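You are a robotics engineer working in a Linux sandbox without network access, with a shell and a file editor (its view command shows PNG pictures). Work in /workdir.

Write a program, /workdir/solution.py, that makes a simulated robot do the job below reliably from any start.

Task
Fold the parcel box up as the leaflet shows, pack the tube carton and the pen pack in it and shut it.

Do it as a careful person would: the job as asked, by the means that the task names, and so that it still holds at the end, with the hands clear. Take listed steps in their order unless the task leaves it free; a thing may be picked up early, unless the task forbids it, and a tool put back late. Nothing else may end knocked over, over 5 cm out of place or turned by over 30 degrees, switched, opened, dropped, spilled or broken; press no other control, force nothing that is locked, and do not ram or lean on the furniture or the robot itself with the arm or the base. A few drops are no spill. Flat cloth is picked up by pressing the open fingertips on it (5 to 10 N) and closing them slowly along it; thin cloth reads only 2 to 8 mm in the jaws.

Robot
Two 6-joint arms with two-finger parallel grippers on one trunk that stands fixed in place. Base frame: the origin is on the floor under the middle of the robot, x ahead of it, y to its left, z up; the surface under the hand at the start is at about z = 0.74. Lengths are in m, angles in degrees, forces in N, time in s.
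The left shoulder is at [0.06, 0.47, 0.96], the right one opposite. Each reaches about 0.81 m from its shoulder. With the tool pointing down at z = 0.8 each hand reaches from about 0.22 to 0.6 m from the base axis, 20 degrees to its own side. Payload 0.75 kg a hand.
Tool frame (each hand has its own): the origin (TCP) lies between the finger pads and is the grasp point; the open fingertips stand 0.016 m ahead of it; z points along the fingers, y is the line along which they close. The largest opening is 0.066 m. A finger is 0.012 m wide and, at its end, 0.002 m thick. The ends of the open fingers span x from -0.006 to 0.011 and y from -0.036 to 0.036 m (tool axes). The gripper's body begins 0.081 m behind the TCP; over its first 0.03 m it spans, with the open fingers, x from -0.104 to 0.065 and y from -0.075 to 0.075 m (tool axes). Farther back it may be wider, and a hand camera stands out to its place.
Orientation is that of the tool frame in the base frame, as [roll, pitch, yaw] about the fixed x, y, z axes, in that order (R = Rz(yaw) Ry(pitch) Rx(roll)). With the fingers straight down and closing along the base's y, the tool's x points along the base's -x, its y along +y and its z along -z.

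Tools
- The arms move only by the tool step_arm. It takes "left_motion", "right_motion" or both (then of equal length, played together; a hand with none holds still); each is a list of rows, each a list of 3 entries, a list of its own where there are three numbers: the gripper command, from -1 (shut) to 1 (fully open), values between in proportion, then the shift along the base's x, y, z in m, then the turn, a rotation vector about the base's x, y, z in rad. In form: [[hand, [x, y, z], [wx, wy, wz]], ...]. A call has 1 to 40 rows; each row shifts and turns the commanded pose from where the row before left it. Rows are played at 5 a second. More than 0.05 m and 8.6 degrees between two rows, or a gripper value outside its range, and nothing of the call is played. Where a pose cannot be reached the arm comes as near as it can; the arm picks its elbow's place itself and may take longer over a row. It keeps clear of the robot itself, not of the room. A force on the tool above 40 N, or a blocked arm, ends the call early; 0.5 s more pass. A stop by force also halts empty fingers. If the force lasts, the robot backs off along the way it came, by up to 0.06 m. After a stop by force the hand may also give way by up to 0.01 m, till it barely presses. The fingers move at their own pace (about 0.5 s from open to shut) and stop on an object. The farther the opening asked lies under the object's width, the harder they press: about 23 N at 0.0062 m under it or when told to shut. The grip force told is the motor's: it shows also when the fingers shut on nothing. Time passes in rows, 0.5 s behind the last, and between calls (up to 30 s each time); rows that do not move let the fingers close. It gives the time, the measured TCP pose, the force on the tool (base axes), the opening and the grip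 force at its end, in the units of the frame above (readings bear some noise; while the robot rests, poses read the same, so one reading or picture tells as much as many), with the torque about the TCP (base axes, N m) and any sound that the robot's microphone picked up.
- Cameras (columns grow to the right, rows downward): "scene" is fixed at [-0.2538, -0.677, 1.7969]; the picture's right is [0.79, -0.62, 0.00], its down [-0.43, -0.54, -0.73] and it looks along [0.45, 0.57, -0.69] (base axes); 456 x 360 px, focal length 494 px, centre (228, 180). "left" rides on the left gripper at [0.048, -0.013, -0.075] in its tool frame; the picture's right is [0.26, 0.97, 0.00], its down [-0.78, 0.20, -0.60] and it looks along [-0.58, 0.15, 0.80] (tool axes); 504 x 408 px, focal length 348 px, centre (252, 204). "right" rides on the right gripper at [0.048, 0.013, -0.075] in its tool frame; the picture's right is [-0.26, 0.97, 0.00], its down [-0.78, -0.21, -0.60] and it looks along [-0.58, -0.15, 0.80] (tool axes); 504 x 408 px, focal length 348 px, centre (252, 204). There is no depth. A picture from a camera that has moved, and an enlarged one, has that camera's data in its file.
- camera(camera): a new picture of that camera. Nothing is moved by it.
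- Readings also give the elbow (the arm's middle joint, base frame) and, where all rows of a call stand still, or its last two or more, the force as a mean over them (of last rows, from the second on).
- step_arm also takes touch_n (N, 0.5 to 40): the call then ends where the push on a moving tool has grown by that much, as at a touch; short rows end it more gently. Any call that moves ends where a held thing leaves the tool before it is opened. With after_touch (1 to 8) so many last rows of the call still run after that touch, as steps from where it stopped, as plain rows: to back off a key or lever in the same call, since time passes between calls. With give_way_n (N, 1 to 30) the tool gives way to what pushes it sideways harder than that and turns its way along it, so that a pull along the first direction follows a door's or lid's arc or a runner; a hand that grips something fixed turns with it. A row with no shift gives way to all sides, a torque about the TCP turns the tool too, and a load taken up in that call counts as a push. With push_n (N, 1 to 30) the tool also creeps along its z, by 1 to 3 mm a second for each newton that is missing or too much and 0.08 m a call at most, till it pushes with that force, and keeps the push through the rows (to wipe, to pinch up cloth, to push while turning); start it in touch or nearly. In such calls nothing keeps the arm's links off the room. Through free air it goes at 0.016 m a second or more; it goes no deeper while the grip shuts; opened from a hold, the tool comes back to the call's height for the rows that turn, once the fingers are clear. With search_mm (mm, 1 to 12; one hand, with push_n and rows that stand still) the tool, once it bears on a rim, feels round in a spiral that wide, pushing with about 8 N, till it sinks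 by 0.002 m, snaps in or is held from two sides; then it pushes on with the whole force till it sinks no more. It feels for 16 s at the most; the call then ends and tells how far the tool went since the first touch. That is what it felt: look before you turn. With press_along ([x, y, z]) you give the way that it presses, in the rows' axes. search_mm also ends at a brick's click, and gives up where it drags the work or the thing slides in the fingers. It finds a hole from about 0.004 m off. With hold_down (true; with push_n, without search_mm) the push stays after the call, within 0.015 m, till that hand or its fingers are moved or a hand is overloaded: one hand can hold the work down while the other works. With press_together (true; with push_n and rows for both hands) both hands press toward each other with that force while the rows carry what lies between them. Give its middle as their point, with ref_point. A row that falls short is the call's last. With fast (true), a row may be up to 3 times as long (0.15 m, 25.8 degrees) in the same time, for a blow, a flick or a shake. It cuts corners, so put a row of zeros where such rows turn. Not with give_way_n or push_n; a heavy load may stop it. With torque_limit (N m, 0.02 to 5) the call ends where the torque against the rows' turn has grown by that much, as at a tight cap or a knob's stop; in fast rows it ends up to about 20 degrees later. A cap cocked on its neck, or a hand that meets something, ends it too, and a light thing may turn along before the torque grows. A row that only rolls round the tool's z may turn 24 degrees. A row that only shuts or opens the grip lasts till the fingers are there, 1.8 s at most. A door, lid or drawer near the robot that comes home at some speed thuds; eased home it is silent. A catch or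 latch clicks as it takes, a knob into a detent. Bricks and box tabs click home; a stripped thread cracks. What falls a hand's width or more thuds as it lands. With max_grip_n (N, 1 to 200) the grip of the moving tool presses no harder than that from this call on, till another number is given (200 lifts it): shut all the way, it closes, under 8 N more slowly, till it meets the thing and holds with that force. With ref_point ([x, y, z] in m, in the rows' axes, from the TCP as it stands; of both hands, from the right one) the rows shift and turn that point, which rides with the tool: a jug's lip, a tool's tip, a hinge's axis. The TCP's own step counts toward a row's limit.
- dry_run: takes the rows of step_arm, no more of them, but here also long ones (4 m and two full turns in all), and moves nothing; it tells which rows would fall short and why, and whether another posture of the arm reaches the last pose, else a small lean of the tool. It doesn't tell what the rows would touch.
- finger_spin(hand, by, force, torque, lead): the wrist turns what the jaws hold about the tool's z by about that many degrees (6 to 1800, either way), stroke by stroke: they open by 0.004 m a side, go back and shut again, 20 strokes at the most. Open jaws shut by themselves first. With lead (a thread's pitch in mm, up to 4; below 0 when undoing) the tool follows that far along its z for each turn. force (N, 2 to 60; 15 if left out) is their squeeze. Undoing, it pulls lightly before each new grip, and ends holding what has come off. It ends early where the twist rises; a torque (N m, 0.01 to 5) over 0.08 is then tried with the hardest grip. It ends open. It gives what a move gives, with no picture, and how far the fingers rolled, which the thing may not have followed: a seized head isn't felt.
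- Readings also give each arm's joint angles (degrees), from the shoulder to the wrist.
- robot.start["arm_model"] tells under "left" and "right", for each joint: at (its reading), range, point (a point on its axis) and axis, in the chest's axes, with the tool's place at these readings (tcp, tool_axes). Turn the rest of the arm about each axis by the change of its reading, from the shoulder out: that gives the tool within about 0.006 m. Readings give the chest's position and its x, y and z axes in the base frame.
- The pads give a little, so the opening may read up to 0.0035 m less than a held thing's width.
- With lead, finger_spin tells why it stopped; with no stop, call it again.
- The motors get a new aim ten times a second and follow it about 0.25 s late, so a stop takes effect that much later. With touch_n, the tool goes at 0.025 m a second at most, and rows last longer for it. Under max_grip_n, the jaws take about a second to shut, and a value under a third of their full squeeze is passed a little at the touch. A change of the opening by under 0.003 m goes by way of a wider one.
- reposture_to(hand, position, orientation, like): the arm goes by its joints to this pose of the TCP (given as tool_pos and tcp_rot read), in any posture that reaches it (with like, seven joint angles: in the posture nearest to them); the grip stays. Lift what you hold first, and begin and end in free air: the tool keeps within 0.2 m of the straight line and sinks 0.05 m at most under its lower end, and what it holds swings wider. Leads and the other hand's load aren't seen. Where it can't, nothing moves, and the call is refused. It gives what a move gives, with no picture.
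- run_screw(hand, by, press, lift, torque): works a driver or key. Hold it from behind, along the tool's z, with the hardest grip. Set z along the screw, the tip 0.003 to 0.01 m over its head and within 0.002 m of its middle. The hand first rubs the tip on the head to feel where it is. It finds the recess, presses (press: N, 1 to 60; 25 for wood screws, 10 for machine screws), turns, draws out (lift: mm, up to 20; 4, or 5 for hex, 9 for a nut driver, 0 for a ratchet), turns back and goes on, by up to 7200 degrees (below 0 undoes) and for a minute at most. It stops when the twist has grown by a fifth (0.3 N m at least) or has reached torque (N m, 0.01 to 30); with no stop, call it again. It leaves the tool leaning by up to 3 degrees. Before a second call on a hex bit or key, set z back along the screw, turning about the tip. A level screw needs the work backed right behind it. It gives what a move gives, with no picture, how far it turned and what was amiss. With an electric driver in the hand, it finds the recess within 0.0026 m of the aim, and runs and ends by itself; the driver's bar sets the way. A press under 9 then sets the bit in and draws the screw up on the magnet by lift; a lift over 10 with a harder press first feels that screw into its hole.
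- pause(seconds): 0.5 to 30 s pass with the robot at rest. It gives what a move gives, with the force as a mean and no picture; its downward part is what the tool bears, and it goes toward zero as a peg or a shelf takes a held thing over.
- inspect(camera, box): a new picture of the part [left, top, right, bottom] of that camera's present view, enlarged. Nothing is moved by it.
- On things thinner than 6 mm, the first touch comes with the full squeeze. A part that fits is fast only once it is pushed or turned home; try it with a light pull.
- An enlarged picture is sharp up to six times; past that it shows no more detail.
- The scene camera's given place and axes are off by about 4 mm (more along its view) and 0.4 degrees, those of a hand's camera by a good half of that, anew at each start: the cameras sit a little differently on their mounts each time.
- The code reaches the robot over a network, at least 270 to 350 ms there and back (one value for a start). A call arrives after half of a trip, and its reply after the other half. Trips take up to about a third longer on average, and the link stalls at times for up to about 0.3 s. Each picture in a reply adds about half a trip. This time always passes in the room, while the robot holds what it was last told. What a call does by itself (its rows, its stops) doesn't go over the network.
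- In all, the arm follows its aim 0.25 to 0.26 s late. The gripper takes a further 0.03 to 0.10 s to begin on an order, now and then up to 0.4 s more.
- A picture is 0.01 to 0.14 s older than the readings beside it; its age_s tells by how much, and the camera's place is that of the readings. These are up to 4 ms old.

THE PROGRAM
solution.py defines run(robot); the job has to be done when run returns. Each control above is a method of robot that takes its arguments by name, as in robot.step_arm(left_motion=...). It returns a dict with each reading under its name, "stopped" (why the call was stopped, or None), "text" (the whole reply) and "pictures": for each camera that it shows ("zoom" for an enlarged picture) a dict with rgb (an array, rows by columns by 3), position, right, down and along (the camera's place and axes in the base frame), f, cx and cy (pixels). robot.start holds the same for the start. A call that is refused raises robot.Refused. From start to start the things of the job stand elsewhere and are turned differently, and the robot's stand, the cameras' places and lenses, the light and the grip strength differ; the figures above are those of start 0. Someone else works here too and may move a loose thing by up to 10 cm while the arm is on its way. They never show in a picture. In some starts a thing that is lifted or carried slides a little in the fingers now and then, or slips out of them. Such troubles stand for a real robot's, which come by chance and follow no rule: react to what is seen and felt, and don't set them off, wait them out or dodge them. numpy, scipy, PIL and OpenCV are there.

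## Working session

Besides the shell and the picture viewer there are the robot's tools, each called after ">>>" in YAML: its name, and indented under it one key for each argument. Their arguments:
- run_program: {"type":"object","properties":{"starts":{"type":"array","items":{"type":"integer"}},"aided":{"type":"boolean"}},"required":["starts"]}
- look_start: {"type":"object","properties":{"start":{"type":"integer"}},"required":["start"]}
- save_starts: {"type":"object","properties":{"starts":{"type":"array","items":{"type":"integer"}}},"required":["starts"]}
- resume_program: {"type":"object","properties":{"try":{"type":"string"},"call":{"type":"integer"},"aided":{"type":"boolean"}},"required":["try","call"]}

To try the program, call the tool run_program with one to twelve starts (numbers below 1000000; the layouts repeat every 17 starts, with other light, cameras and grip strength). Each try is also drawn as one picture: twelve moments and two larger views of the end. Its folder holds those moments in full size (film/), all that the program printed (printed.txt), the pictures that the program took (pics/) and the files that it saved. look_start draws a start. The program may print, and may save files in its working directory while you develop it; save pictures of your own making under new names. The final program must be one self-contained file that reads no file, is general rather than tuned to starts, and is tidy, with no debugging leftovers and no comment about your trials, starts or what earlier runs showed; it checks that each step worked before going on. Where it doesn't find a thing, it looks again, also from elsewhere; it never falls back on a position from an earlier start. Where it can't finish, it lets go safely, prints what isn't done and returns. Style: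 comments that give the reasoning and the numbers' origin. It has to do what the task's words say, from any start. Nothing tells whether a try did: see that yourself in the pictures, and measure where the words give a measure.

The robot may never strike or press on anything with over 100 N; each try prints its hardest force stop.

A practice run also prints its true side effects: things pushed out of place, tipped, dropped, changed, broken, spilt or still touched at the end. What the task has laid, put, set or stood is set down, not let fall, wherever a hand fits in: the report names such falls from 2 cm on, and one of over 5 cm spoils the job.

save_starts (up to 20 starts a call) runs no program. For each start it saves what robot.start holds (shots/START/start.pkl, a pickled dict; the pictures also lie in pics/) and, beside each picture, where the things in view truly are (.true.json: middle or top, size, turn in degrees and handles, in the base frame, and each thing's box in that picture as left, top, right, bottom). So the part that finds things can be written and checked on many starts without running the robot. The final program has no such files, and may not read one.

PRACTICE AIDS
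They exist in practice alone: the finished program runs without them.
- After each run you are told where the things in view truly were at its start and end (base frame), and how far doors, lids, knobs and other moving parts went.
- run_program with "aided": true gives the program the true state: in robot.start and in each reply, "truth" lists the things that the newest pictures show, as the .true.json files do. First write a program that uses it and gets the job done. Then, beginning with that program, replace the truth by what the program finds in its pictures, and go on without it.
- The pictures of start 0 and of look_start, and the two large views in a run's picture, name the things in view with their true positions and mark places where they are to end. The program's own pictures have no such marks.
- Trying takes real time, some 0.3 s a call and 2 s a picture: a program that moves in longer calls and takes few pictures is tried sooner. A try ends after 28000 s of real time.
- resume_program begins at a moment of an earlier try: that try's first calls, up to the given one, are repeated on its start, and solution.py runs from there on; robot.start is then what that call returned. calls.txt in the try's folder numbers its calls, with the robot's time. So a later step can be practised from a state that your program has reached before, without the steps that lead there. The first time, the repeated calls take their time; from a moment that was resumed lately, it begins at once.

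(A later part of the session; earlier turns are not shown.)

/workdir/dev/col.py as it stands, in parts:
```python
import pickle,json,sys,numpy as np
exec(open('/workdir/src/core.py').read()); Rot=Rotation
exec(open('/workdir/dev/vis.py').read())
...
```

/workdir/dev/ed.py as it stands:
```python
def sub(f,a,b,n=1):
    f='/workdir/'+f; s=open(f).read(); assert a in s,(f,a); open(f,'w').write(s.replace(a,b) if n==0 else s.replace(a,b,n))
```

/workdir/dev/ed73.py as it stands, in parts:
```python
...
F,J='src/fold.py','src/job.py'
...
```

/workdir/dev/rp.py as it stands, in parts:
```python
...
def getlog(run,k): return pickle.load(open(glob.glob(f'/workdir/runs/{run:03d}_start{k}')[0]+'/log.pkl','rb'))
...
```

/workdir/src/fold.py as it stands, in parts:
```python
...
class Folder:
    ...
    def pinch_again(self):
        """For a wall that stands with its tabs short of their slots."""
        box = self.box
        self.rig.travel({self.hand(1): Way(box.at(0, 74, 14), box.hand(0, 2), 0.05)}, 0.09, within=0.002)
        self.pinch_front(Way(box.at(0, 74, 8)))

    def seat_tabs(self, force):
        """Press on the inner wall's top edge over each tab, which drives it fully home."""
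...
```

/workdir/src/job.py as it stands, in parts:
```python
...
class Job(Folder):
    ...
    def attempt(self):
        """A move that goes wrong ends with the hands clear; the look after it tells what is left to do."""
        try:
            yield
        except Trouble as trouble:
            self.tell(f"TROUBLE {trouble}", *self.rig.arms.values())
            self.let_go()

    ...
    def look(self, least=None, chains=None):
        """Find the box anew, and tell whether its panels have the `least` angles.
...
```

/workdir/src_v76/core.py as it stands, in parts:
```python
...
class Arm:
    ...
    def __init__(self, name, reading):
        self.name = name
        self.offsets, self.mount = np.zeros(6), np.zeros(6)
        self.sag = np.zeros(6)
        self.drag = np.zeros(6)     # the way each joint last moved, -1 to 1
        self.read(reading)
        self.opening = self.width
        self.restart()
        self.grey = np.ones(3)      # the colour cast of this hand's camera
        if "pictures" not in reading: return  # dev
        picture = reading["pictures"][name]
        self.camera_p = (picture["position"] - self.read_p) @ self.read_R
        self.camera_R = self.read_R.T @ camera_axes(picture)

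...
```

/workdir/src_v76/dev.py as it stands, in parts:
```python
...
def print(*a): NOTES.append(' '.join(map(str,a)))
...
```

```bash
cd /workdir; cat src/x2.py; cat mk2.sh; sed -n 285,298p runs/076_start2051/calls.txt | cut -c1-120; cd dev; python3 - <<'E'
from rp import *
import pickle
np.set_printoptions(precision=6)
L=getlog(76,2051)
i=next(i for i,e in enumerate(L) if e.get('n')==294); lk=L[i+1]; print(lk['cal'],lk['fit'],lk['edge'])
E
```

```text
def resume(robot):
    R=pickle.load(open('/workdir/res.pkl','rb')); s=robot.start
    key=min(R,key=lambda k:sum(np.abs(np.array(R[k]['read'][n])-s[n]).sum() for n in('left_tool_pos','right_tool_pos'))*100+abs(R[k]['read']['time']-s['time'])*.01)
    r=R[key]; print('resume',key,r['read']['time'],s['time'])
    spy=Spy(robot); rig=Rig(spy); spy.rig=rig; J=DevJob(rig); KNOWN.update(r['known'])
    for n,a in rig.arms.items():
        a.offsets,a.mount,a.grey=r['look']['cal'][n]; a.camera_p,a.camera_R=r['cam'][n]; a.read(s); a.restart(); a.sent_p,a.sent_R,a.drag,_=r['cmd'][n]
    J.eyes.edge=r['look']['edge']; J.box=Box(*r['look']['fit'][0]); J.box.angle=dict(r['look']['fit'][1])
    for p in J.packs: t=KNOWN[p.name]; p.centre=np.array(t['centre'][:2]); p.yaw=math.radians(t['yaw'])
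    return J
def run(robot):
    J=resume(robot); rig=J.rig; end='ALL DONE'; J.stage='resumed'
    try: test(J)
    except Exception as e: print(traceback.format_exc()); end=f'FAILED: {e}'; J.let_go()
    save(); builtins.print(end,'|',NOTES[-1][-200:])
#!/bin/bash
cd /workdir/src; cat $(for f in "$@"; do echo $f.py; done) > ../solution.py; cd ..; python3 -m py_compile solution.py
285 743.9 s step_arm
286 748.8 s step_arm
287 750.6 s step_arm
288 752.6 s step_arm
289 754.3 s step_arm
290 756.5 s step_arm
291 763.3 s step_arm
292 764.5 s step_arm
293 764.8 s camera
294 765.3 s camera
295 769.5 s step_arm
296 770.7 s step_arm
297 771.9 s step_arm
298 774.5 s step_arm
{'left': (array([ 0.001997, -0.00287 ,  0.002265, -0.031023, -0.031174, -0.001049]), array([-0.0024  , -0.000432, -0.001499, -0.003406, -0.001897, -0.000587]), array([0.999405, 1.001567, 0.999028])), 'right': (array([-0.005261,  0.000734, -0.002023, -0.010693,  0.012988, -0.038146]), array([-0.001512,  0.003964, -0.001173, -0.001731, -0.0013  ,  0.001301]), array([1.029426, 0.998349, 0.972224]))} (array([0.357452, 0.036049, 1.56313 ]), {'base': 0.0, 'front': np.float64(88.9232309878017), 'top': np.float64(55.89451146246951), 'inner': np.float64(20.13218752085415), 'back': 0.0, 'lid': 0.0, 'flap': 0.0, 'far side': np.float64(87.68522316296472), 'far front ear': np.float64(84.03251824599946), 'far back ear': np.float64(87.82050831515353), 'far wing': 0.0, 'near side': np.float64(87.37264722421442), 'near front ear': np.float64(83.42118069819703), 'near back ear': np.float64(87.80554519866155), 'near wing': 0.0}) 0.20750000000000007
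```

```bash
cd /workdir; cat dev/mkres.py; cat src/y1.py
```

```text
"""python3 mkres.py RUN start:call ... -> /workdir/res.pkl ; prints the call to resume from (last step_arm at or before)"""
from rp import *
import os
G=load(['core','box','sight','calib','fold','job','dev'])
R=pickle.load(open('/workdir/res.pkl','rb')) if os.path.exists('/workdir/res.pkl') else {}
run=int(sys.argv[1])
for a in sys.argv[2:]:
    k,n=map(int,a.split(':')); L=getlog(run,k)
    i=max(j for j,e in enumerate(L) if e['call']=='step_arm' and e['n']<=n); e=L[i]
    lk=next(x for x in L[i:] if x['call']=='look')
    cam={}
    for x in L:
        if 'pic' in x and x['cam'] in('left','right') and x['cam'] not in cam:
            arm=G['Arm'](x['cam'],dict(x['read'],pictures={x['cam']:x['pic']})); cam[x['cam']]=(arm.camera_p,arm.camera_R)
    K=known(L[:i+3])
    R[run,k,e['n']]=dict(read=e['read'],cmd=e['cmd'],look=lk,cam=cam,known=K)
    print(run,k,e['n'],e['read']['time'],lk['tag'],{G['SH_'][a]:round(b) for a,b in lk['fit'][1].items() if a!='base'})
pickle.dump(R,open('/workdir/res.pkl','wb'))
def test(J):
    place=J.place(0.36, 0.028, 0.07); clicks=J.rig.clicks
    J.fold(place, J.lock_front, {"front": 83}, [("front", "top", "inner")])
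    for force in 14, 22, 28:
        with J.attempt(): J.seat_tabs(force)
        if J.rig.clicks >= clicks + 2: break
```

```bash
cd /workdir/dev; python3 mkres.py 76 2051:294; cd ..; cat > src/y1.py <<'E'
def test(J):
    standing={"front": 83}, [("front", "top", "inner")]
    clicks=J.rig.clicks
    for tried, force in enumerate((15, 18, 18, 18)):
        entered = J.rig.clicks >= clicks + 2
        with J.attempt():
            if tried and not entered: J.pinch_again()
            J.seat_tabs(force)
        if not J.look(*standing) or entered: break
E
./mk2.sh core box sight calib fold job dev x1 x2 y1
```

```text
76 2051 292 764.5 locking the front wall {'FW': 89, 'WT': 56, 'IW': 20, 'BW': 0, 'LID': 0, 'FL': 0, 'FS': 88, 'FFE': 84, 'FBE': 88, 'FaW': 0, 'NS': 87, 'NFE': 83, 'NBE': 88, 'NW': 0}
```

>>> resume_program:
  try: "076_start2051"
  call: 292
  aided: true

```text
start 2051: the program crashed; ended at 765 s after 0 calls; force stops 0; side effects: none; picture: runs/077_start2051/film.png
truly, at the start (base frame, m): parcel box middle [0.365, 0.142, 0.741], turned 148.0 degrees; tube carton middle [0.39, 0.402, 0.749], turned -131.0 degrees; parcel box inside top [0.364, 0.14, 0.743], turned 148.0 degrees; pen pack middle [0.394, -0.266, 0.749], turned -24.0 degrees; parcel box inner wall middle [0.447, 0.274, 0.741], turned to 0.0 degrees (shut 90.0, open 0.0); parcel box wall top middle [0.434, 0.252, 0.741], turned to -0.0 degrees (shut 90.0, open 0.0); parcel box front wall middle [0.42, 0.23, 0.741], turned to -0.0 degrees (shut 90.0, open 0.0); parcel box right front ear middle [0.325, 0.293, 0.741], turned to -0.0 degrees (shut 90.0, open 0.0); parcel box lid middle [0.258, -0.031, 0.741], turned to -0.0 degrees (shut 90.0, open 0.0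); parcel box left lid wing middle [0.345, -0.088, 0.741], turned to 0.0 degrees (shut 90.0, open 0.0); parcel box left front ear middle [0.518, 0.172, 0.741], turned to -0.0 degrees (shut 90.0, open 0.0); parcel box back wall middle [0.31, 0.053, 0.741], turned to -0.0 degrees (shut 90.0, open 0.0); parcel box lid flap middle [0.208, -0.111, 0.741], turned to 0.0 degrees (shut 90.0, open 0.0); parcel box right side middle [0.268, 0.202, 0.741], turned to 0.0 degrees (shut 90.0, open 0.0); parcel box left back ear middle [0.407, -0.006, 0.741], turned to 0.0 degrees (shut 90.0, open 0.0); yellow painting shirt middle [0.69, 0.431, 0.778], its own corners (two of the hem, then the upper outer ends) [[0.712, 0.461, 0.745], [0.702, 0.403, 0.745], [0.722, 0.336, 0.745], [0.646, 0.481, 0.745]], the middle of its top edge [0.685, 0.396, 0.804], 17% lying open
truly, at the end (base frame, m): parcel box middle [0.356, 0.039, 0.741], turned 180.0 degrees; tube carton middle [0.388, 0.4, 0.749], turned -179.0 degrees; parcel box inside top [0.356, 0.037, 0.743], turned 180.0 degrees; pen pack middle [0.39, -0.387, 0.749], turned -1.0 degrees; parcel box wall top middle [0.356, 0.118, 0.788], turned to 71.1 degrees (shut 90.0, open 0.0); parcel box front wall middle [0.356, 0.121, 0.764], turned to 89.2 degrees (shut 90.0, open 0.0); parcel box inner wall middle [0.356, 0.112, 0.767], turned to 102.8 degrees (shut 90.0, open 0.0); parcel box lid flap middle [0.354, -0.259, 0.742], turned to 0.1 degrees (shut 90.0, open 0.0); parcel box right front ear middle [0.293, 0.117, 0.764], turned to 89.6 degrees (shut 90.0, open 0.0); parcel box left front ear middle [0.419, 0.117, 0.764], turned to 89.6 degrees (shut 90.0, open 0.0); parcel box lid middle [0.355, -0.165, 0.741], turned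 to -0.0 degrees (shut 90.0, open 0.0); parcel box right lid wing middle [0.251, -0.167, 0.742], turned to 0.3 degrees (shut 90.0, open 0.0); parcel box left lid wing middle [0.459, -0.168, 0.742], turned to 0.5 degrees (shut 90.0, open 0.0); parcel box right side middle [0.264, 0.039, 0.764], turned to 89.6 degrees (shut 90.0, open 0.0); parcel box back wall middle [0.355, -0.066, 0.741], turned to -0.0 degrees (shut 90.0, open 0.0); parcel box left side middle [0.447, 0.038, 0.764], turned to 89.2 degrees (shut 90.0, open 0.0)
truly, parts that move: parcel box inner wall turns from 90 (shut) to 0 (open) degrees: 0 at the start, 0 to 102.8 on the way, 102.8 at the end; parcel box wall top turns from 90 (shut) to 0 (open) degrees: -0 at the start, -0 to 102.3 on the way, 71.1 at the end; parcel box front wall turns from 90 (shut) to 0 (open) degrees: -0 at the start, -0.2 to 89.3 on the way, 89.2 at the end; parcel box right front ear turns from 90 (shut) to 0 (open) degrees: -0 at the start, -33 to 143.2 on the way, 89.6 at the end; parcel box lid turns from 90 (shut) to 0 (open) degrees: -0 at the start, -0.2 to 1.3 on the way, -0 at the end; parcel box left lid wing turns from 90 (shut) to 0 (open) degrees: 0 at the start, 0 to 0.7 on the way, 0.5 at the end; parcel box left front ear turns from 90 (shut) to 0 (open) degrees: -0 at the start, -50.9 to 140.6 on the way, 89.6 at the end; parcel box back wall turns from 90 (shut) to 0 (open) degrees: -0 at the start, -0.2 to 1.4 on the way, -0 at the end
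Traceback (most recent call last):
  File "solution.py", line 2041, in run
    J=resume(robot); rig=J.rig; end='ALL DONE'; J.stage='resumed'
  File "solution.py", line 2034, in resume
    spy=Spy(robot); rig=Rig(spy); spy.rig=rig; J=DevJob(rig); KNOWN.update(r['known'])
                        ~~~^^^^^
  File "solution.py", line 276, in __init__
    self.arms = {name: Arm(name, robot.start) for name in SHOULDER}
                       ~~~^^^^^^^^^^^^^^^^^^^
  File "solution.py", line 151, in __init__
    picture = reading["pictures"][name]
              ~~~~~~~~~~~~~~~~~~~^^^^^^
KeyError: 'left'
```

```bash
cd /workdir/dev; python3 - <<'E'
from ed import sub
sub('src/core.py','''if "pictures" not in reading: return  # dev''','''if name not in reading.get("pictures", {}): return  # dev''')
E
cd ..; grep -n "pinch_again\|ROLLED\|clipped" src/*.py | grep -v v61; ./mk2.sh core box sight calib fold job dev x1 x2 y1
```

```text
src/fold.py:12:ROLLED = 0.0112     # the rolled front wall reads 8 mm in the jaws; up to this, its tabs still find their slots
src/fold.py:333:            if arm.width > ROLLED:
src/fold.py:337:        if arm.width > ROLLED:
src/fold.py:352:    def pinch_again(self):
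src/job.py:256:                        self.pinch_again()
src/sight.py:54:        clipped = rgb[..., 0] * self.arm.grey[0] > 245
src/sight.py:55:        red = np.where(clipped, np.maximum(red, blue + (green - blue) / CARD_HUE), red)
src/y1.py:7:            if tried and not entered: J.pinch_again()
```

>>> resume_program:
  try: "076_start2051"
  call: 292
  aided: true

```text
start 2051: the program ran to its end; ended at 862 s after 48 calls; force stops 0; side effects: none; picture: runs/078_start2051/film.png
truly, at the start (base frame, m): parcel box middle [0.365, 0.142, 0.741], turned 148.0 degrees; tube carton middle [0.39, 0.402, 0.749], turned -131.0 degrees; parcel box inside top [0.364, 0.14, 0.743], turned 148.0 degrees; pen pack middle [0.394, -0.266, 0.749], turned -24.0 degrees; parcel box inner wall middle [0.447, 0.274, 0.741], turned to 0.0 degrees (shut 90.0, open 0.0); parcel box wall top middle [0.434, 0.252, 0.741], turned to -0.0 degrees (shut 90.0, open 0.0); parcel box front wall middle [0.42, 0.23, 0.741], turned to -0.0 degrees (shut 90.0, open 0.0); parcel box right front ear middle [0.325, 0.293, 0.741], turned to -0.0 degrees (shut 90.0, open 0.0); parcel box lid middle [0.258, -0.031, 0.741], turned to -0.0 degrees (shut 90.0, open 0.0); parcel box left lid wing middle [0.345, -0.088, 0.741], turned to 0.0 degrees (shut 90.0, open 0.0); parcel box left front ear middle [0.518, 0.172, 0.741], turned to -0.0 degrees (shut 90.0, open 0.0); parcel box back wall middle [0.31, 0.053, 0.741], turned to -0.0 degrees (shut 90.0, open 0.0); parcel box lid flap middle [0.208, -0.111, 0.741], turned to 0.0 degrees (shut 90.0, open 0.0); parcel box right side middle [0.268, 0.202, 0.741], turned to 0.0 degrees (shut 90.0, open 0.0); parcel box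 left back ear middle [0.407, -0.006, 0.741], turned to 0.0 degrees (shut 90.0, open 0.0); yellow painting shirt middle [0.69, 0.431, 0.778], its own corners (two of the hem, then the upper outer ends) [[0.712, 0.461, 0.745], [0.702, 0.403, 0.745], [0.722, 0.336, 0.745], [0.646, 0.481, 0.745]], the middle of its top edge [0.685, 0.396, 0.804], 17% lying open
truly, at the end (base frame, m): parcel box middle [0.354, 0.036, 0.742], turned 180.0 degrees; tube carton middle [0.388, 0.4, 0.749], turned -179.0 degrees; parcel box inside top [0.354, 0.034, 0.743], turned 180.0 degrees; pen pack middle [0.39, -0.387, 0.749], turned -1.0 degrees; parcel box wall top middle [0.355, 0.114, 0.787], turned to 90.5 degrees (shut 90.0, open 0.0); parcel box lid flap middle [0.352, -0.262, 0.742], turned to 0.1 degrees (shut 90.0, open 0.0); parcel box front wall middle [0.355, 0.117, 0.764], turned to 89.3 degrees (shut 90.0, open 0.0); parcel box inner wall middle [0.355, 0.11, 0.764], turned to 88.6 degrees (shut 90.0, open 0.0); parcel box right front ear middle [0.292, 0.114, 0.764], turned to 89.6 degrees (shut 90.0, open 0.0); parcel box lid middle [0.353, -0.168, 0.741], turned to 0.1 degrees (shut 90.0, open 0.0); parcel box left front ear middle [0.418, 0.114, 0.764], turned to 89.6 degrees (shut 90.0, open 0.0); parcel box right lid wing middle [0.249, -0.17, 0.742], turned to 0.3 degrees (shut 90.0, open 0.0); parcel box left lid wing middle [0.457, -0.171, 0.742], turned to 0.5 degrees (shut 90.0, open 0.0); parcel box back wall middle [0.354, -0.069, 0.742], turned to -0.1 degrees (shut 90.0, open 0.0); parcel box right back ear middle [0.287, -0.043, 0.764], turned to 88.7 degrees (shut 90.0, open 0.0); parcel box right side middle [0.262, 0.036, 0.764], turned to 89.4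 degrees (shut 90.0, open 0.0)
truly, parts that move: parcel box inner wall turns from 90 (shut) to 0 (open) degrees: 0 at the start, 0 to 107.9 on the way, 88.6 at the end; parcel box wall top turns from 90 (shut) to 0 (open) degrees: -0 at the start, -0 to 90.5 on the way, 90.5 at the end; parcel box front wall turns from 90 (shut) to 0 (open) degrees: -0 at the start, -0 to 90 on the way, 89.3 at the end; parcel box right front ear turns from 90 (shut) to 0 (open) degrees: -0 at the start, -0 to 89.6 on the way, 89.6 at the end; parcel box lid turns from 90 (shut) to 0 (open) degrees: -0 at the start, -0.3 to 0.1 on the way, 0.1 at the end; parcel box left lid wing turns from 90 (shut) to 0 (open) degrees: 0 at the start, 0 to 0.5 on the way, 0.5 at the end; parcel box left front ear turns from 90 (shut) to 0 (open) degrees: -0 at the start, -0 to 89.7 on the way, 89.6 at the end; parcel box back wall turns from 90 (shut) to 0 (open) degrees: -0 at the start, -1 to -0 on the way, -0.1 at the end
ALL DONE | == 48 t=861 resumed: FW=89 WT=90 IW=89 FS=89 FFE=90 FBE=90 NS=89 NFE=90 NBE=89 @0.354,0.036,90 moved [ 0.3  0.4 -0. ] err [ 2.7 -2.9 -0.6] sh 0.99 {'FW': 89}
```

```bash
cd /workdir; cut -c1-170 runs/078_start2051/notes.txt; cp -r src src_v78; python3 mkfinal.py; cp final.py final_v78.py; cp final.py solution.py; python3 -m py_compile solution.py; diff final_v74.py final.py; grep -n "tell\|truth\|# dev\|open(" solution.py | head
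```

```text
resume (76, 2051, 292) 764.5 764.5
3 over tab FW=89 WT=71 IW=103 FS=89 FFE=nan FBE=90 NS=90 NFE=90 NBE=89 @0.356,0.039,90 l [-47.9  68.7  57.8] F[ 2.3 -2.  -1.4] w0.0
4 seated FW=89 WT=72 IW=101 FS=89 FFE=nan FBE=90 NS=90 NFE=90 NBE=89 @0.356,0.039,90 l [-49.5  70.9  50. ] F[-0.   0.9 21.5] w0.0
5 off tab FW=89 WT=72 IW=101 FS=89 FFE=nan FBE=90 NS=90 NFE=90 NBE=89 @0.355,0.039,90 l [-48.3  69.8  62.6] F[-0.   0.1 -3. ] w0.0
9 over tab FW=89 WT=72 IW=101 FS=89 FFE=nan FBE=90 NS=90 NFE=90 NBE=89 @0.355,0.039,90 l [50.4 69.3 55.1] F[ 2.7 -3.1 -1. ] w0.0
10 seated FW=89 WT=73 IW=100 FS=89 FFE=nan FBE=90 NS=90 NFE=90 NBE=89 @0.355,0.039,90 l [50.9 69.2 49.9] F[-2.4  2.  23.9] w0.0
11 off tab FW=89 WT=73 IW=100 FS=89 FFE=nan FBE=90 NS=90 NFE=90 NBE=89 @0.355,0.039,90 l [51.6 68.1 60.9] F[ 0.8 -2.1 -1.8] w0.0
== 14 t=789 resumed: FW=89 WT=73 IW=100 FS=89 FFE=90 FBE=90 NS=90 NFE=90 NBE=89 @0.355,0.039,90 moved [ 0.3  0.4 -0.1] err [ 2.7 -2.5 -0.5] sh 0.99 {'FW': 90}
17 pinched FW=90 WT=72 IW=108 FS=88 FFE=90 FBE=90 NS=89 NFE=90 NBE=89 @0.356,0.034,90 l [ 4.3 74.6  7.1] F[-1.5  2.  -0.8] w8.7
18 drawn FW=90 WT=76 IW=105 FS=88 FFE=90 FBE=90 NS=89 NFE=90 NBE=89 @0.356,0.034,90 l [ 4.6 74.6  6.9] F[-4.   4.3 20.2] w8.6
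SOUND 19  1.0, 0.0], [-0.0003, 0.0, 1.0]] heard: click, click
19 drawn FW=90 WT=80 IW=100 FS=89 FFE=90 FBE=90 NS=89 NFE=90 NBE=89 @0.356,0.034,90 l [ 4.7 74.5  6.3] F[-3.4  4.4 23.5] w8.6
20 let go FW=89 WT=80 IW=99 FS=89 FFE=90 FBE=90 NS=89 NFE=90 NBE=89 @0.354,0.035,90 l [ 5.  79.1 66.3] F[-0.1  0.3 -1.9] w30.3
24 over tab FW=89 WT=80 IW=99 FS=89 FFE=90 FBE=90 NS=89 NFE=90 NBE=89 @0.354,0.035,90 l [-43.9  70.5  59.3] F[ 2.3 -3.2 -1. ] w0.0
25 seated FW=90 WT=90 IW=89 FS=89 FFE=90 FBE=90 NS=89 NFE=90 NBE=89 @0.354,0.035,90 l [-45.9  73.1  47.9] F[-0.   1.9 22.7] w0.0
26 off tab FW=89 WT=90 IW=89 FS=89 FFE=90 FBE=90 NS=89 NFE=90 NBE=89 @0.354,0.035,90 l [-44.3  69.8  64.1] F[ 0.5 -0.4 -1.6] w0.0
30 over tab FW=89 WT=90 IW=89 FS=89 FFE=90 FBE=90 NS=89 NFE=90 NBE=89 @0.354,0.035,90 l [53.3 72.  56.9] F[ 3.5 -3.6 -1.6] w0.0
31 seated FW=89 WT=90 IW=89 FS=89 FFE=90 FBE=90 NS=89 NFE=90 NBE=89 @0.354,0.035,90 l [52.2 73.8 48.1] F[-2.   3.  25.4] w0.0
32 off tab FW=89 WT=90 IW=89 FS=89 FFE=90 FBE=90 NS=89 NFE=90 NBE=89 @0.354,0.035,90 l [53.1 72.7 61.5] F[ 0.5  0.2 -2.2] w0.0
== 36 t=837 resumed: FW=89 WT=90 IW=89 FS=89 FFE=90 FBE=90 NS=89 NFE=90 NBE=89 @0.354,0.035,90 moved [-1.4 -3.7 -0.1] err [ 2.3 -2.2 -0.6] sh 0.98 {'FW': 89}
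39 over tab FW=89 WT=90 IW=89 FS=89 FFE=nan FBE=90 NS=89 NFE=90 NBE=89 @0.354,0.035,90 l [-45.9  69.2  58.4] F[ 0.7  0.  -2. ] w0.0
40 seated FW=90 WT=90 IW=89 FS=89 FFE=nan FBE=90 NS=89 NFE=90 NBE=89 @0.354,0.035,90 l [-48.4  72.7  48. ] F[-1.6  2.5 26.3] w0.0
41 off tab FW=89 WT=90 IW=89 FS=89 FFE=nan FBE=90 NS=89 NFE=90 NBE=89 @0.354,0.036,90 l [-48.2  69.7  63.4] F[-0.2  0.7 -1.9] w0.0
43 over tab FW=89 WT=90 IW=89 FS=89 FFE=nan FBE=90 NS=89 NFE=90 NBE=89 @0.354,0.036,90 l [52.8 67.5 56.9] F[-2.6  3.2  0.2] w0.0
44 seated FW=89 WT=90 IW=89 FS=89 FFE=nan FBE=90 NS=89 NFE=90 NBE=89 @0.354,0.036,90 l [52.6 68.3 48. ] F[-1.   1.7 26. ] w0.0
45 off tab FW=89 WT=90 IW=89 FS=89 FFE=nan FBE=90 NS=89 NFE=90 NBE=89 @0.354,0.036,90 l [53.3 67.  59.8] F[-0.2 -0.6 -1.1] w0.0
== 48 t=861 resumed: FW=89 WT=90 IW=89 FS=89 FFE=90 FBE=90 NS=89 NFE=90 NBE=89 @0.354,0.036,90 moved [ 0.3  0.4 -0. ] err [ 2.7 -2.9 -0.6] sh 0.99 {'FW': 89}
never used: [] set()
1923 lines
555a556,558
>         # Overexposed card runs out of red first; its green and blue tell how much is missing.
>         clipped = rgb[..., 0] * self.arm.grey[0] > 245
>         red = np.where(clipped, np.maximum(red, blue + (green - blue) / CARD_HUE), red)
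950a954
>         known = {arm: (arm.offsets, arm.mount) for arm in arms}
976c980
<                 arm.correct(np.zeros(6), arm.mount)
---
>                 arm.correct(*known[arm])
1057a1062
> ROLLED = 0.0112     # the rolled front wall reads 8 mm in the jaws; up to this, its tabs still find their slots
1354,1358c1359,1369
<         rig.move({arm: [claw(90, 180, 2, 34, 0.004), Way(opening=0, push=NO_PUSH, rows=1), Way(rows=5)]}, 0.003)
<         if arm.width > 0.012:
<             # Rocking the hand lets the inner finger's friction lift the wall off the base.
<             rig.move({arm: [Way(R=box.hand(0, lean), rows=5) for lean in (12, -3, 12, 2)]})
<         if arm.width > 0.012:
---
>         self.pinch_front(claw(90, 180, 2, 34, 0.004))
> 
>     def pinch_front(self, closing):
>         """After the waypoint `closing`, pinch the rolled wall together and draw its tabs down into their slots."""
>         box, rig, arm = self.box, self.rig, self.hand(1)
>         rig.move({arm: [closing, Way(opening=0, push=NO_PUSH, rows=1), Way(rows=5)]}, 0.003)
>         for _ in range(3):
>             if arm.width > ROLLED:
>                 # Rocking the hand lets the inner finger's friction lift the wall off the base.
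>                 rig.move({arm: [Way(R=box.hand(0, lean), rows=5) for lean in (12, -3, 12, 2)]})
>         if arm.width > ROLLED:
1370a1382,1387
>     def pinch_again(self):
>         """For a wall that stands with its tabs short of their slots."""
>         box = self.box
>         self.rig.travel({self.hand(1): Way(box.at(0, 74, 14), box.hand(0, 2), 0.05)}, 0.09, within=0.002)
>         self.pinch_front(Way(box.at(0, 74, 8)))
> 
1810c1827,1828
<             self.box, _ = self.eyes.start_up()
---
>             with self.attempt():    # if this fails, the first calibration stays
>                 self.box, _ = self.eyes.start_up()
1834c1852
<         place, clicks = self.place(0.36, 0.02, 0.07), self.rig.clicks
---
>         place = self.place(0.36, 0.02, 0.07)
1837,1843c1855,1870
<         self.fold(place, self.lock_front, {"front": 83}, [("front", "top", "inner")])
<         # Each tab clicks as it goes home. The last few tenths of a millimetre need more force.
<         for force in 14, 22, 28:
<             with self.attempt():
<                 self.seat_tabs(force)
<             if self.rig.clicks >= clicks + 2:
<                 return
---
>         standing = {"front": 83}, [("front", "top", "inner")]
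>         for _ in range(3):
>             clicks = self.rig.clicks
>             self.fold(place, self.lock_front, *standing)
>             # Each tab clicks as it enters its slot, and a push after that drives it fully home.
>             # Till then only friction holds the wall, and it may spring open again.
>             for tried, force in enumerate((15, 18, 18, 18)):
>                 entered = self.rig.clicks >= clicks + 2
>                 with self.attempt():
>                     if tried and not entered:
>                         self.pinch_again()
>                     self.seat_tabs(force)
>                 if not self.look(*standing):
>                     break
>                 if entered:
>                     return
6:After each step a model of the box is fitted to new pictures. That tells where the
556:        # Overexposed card runs out of red first; its green and blue tell how much is missing.
1032:                # The first steps are too coarse for the cut edges to tell.
1512:            # The arms are soft sideways: the holder pushes back, and tells how far the box has slid all the same.
1646:        """A move that goes wrong ends with the hands clear; the look after it tells what is left to do."""
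1662:        """Find the box anew, and tell whether its panels have the `least` angles.
```

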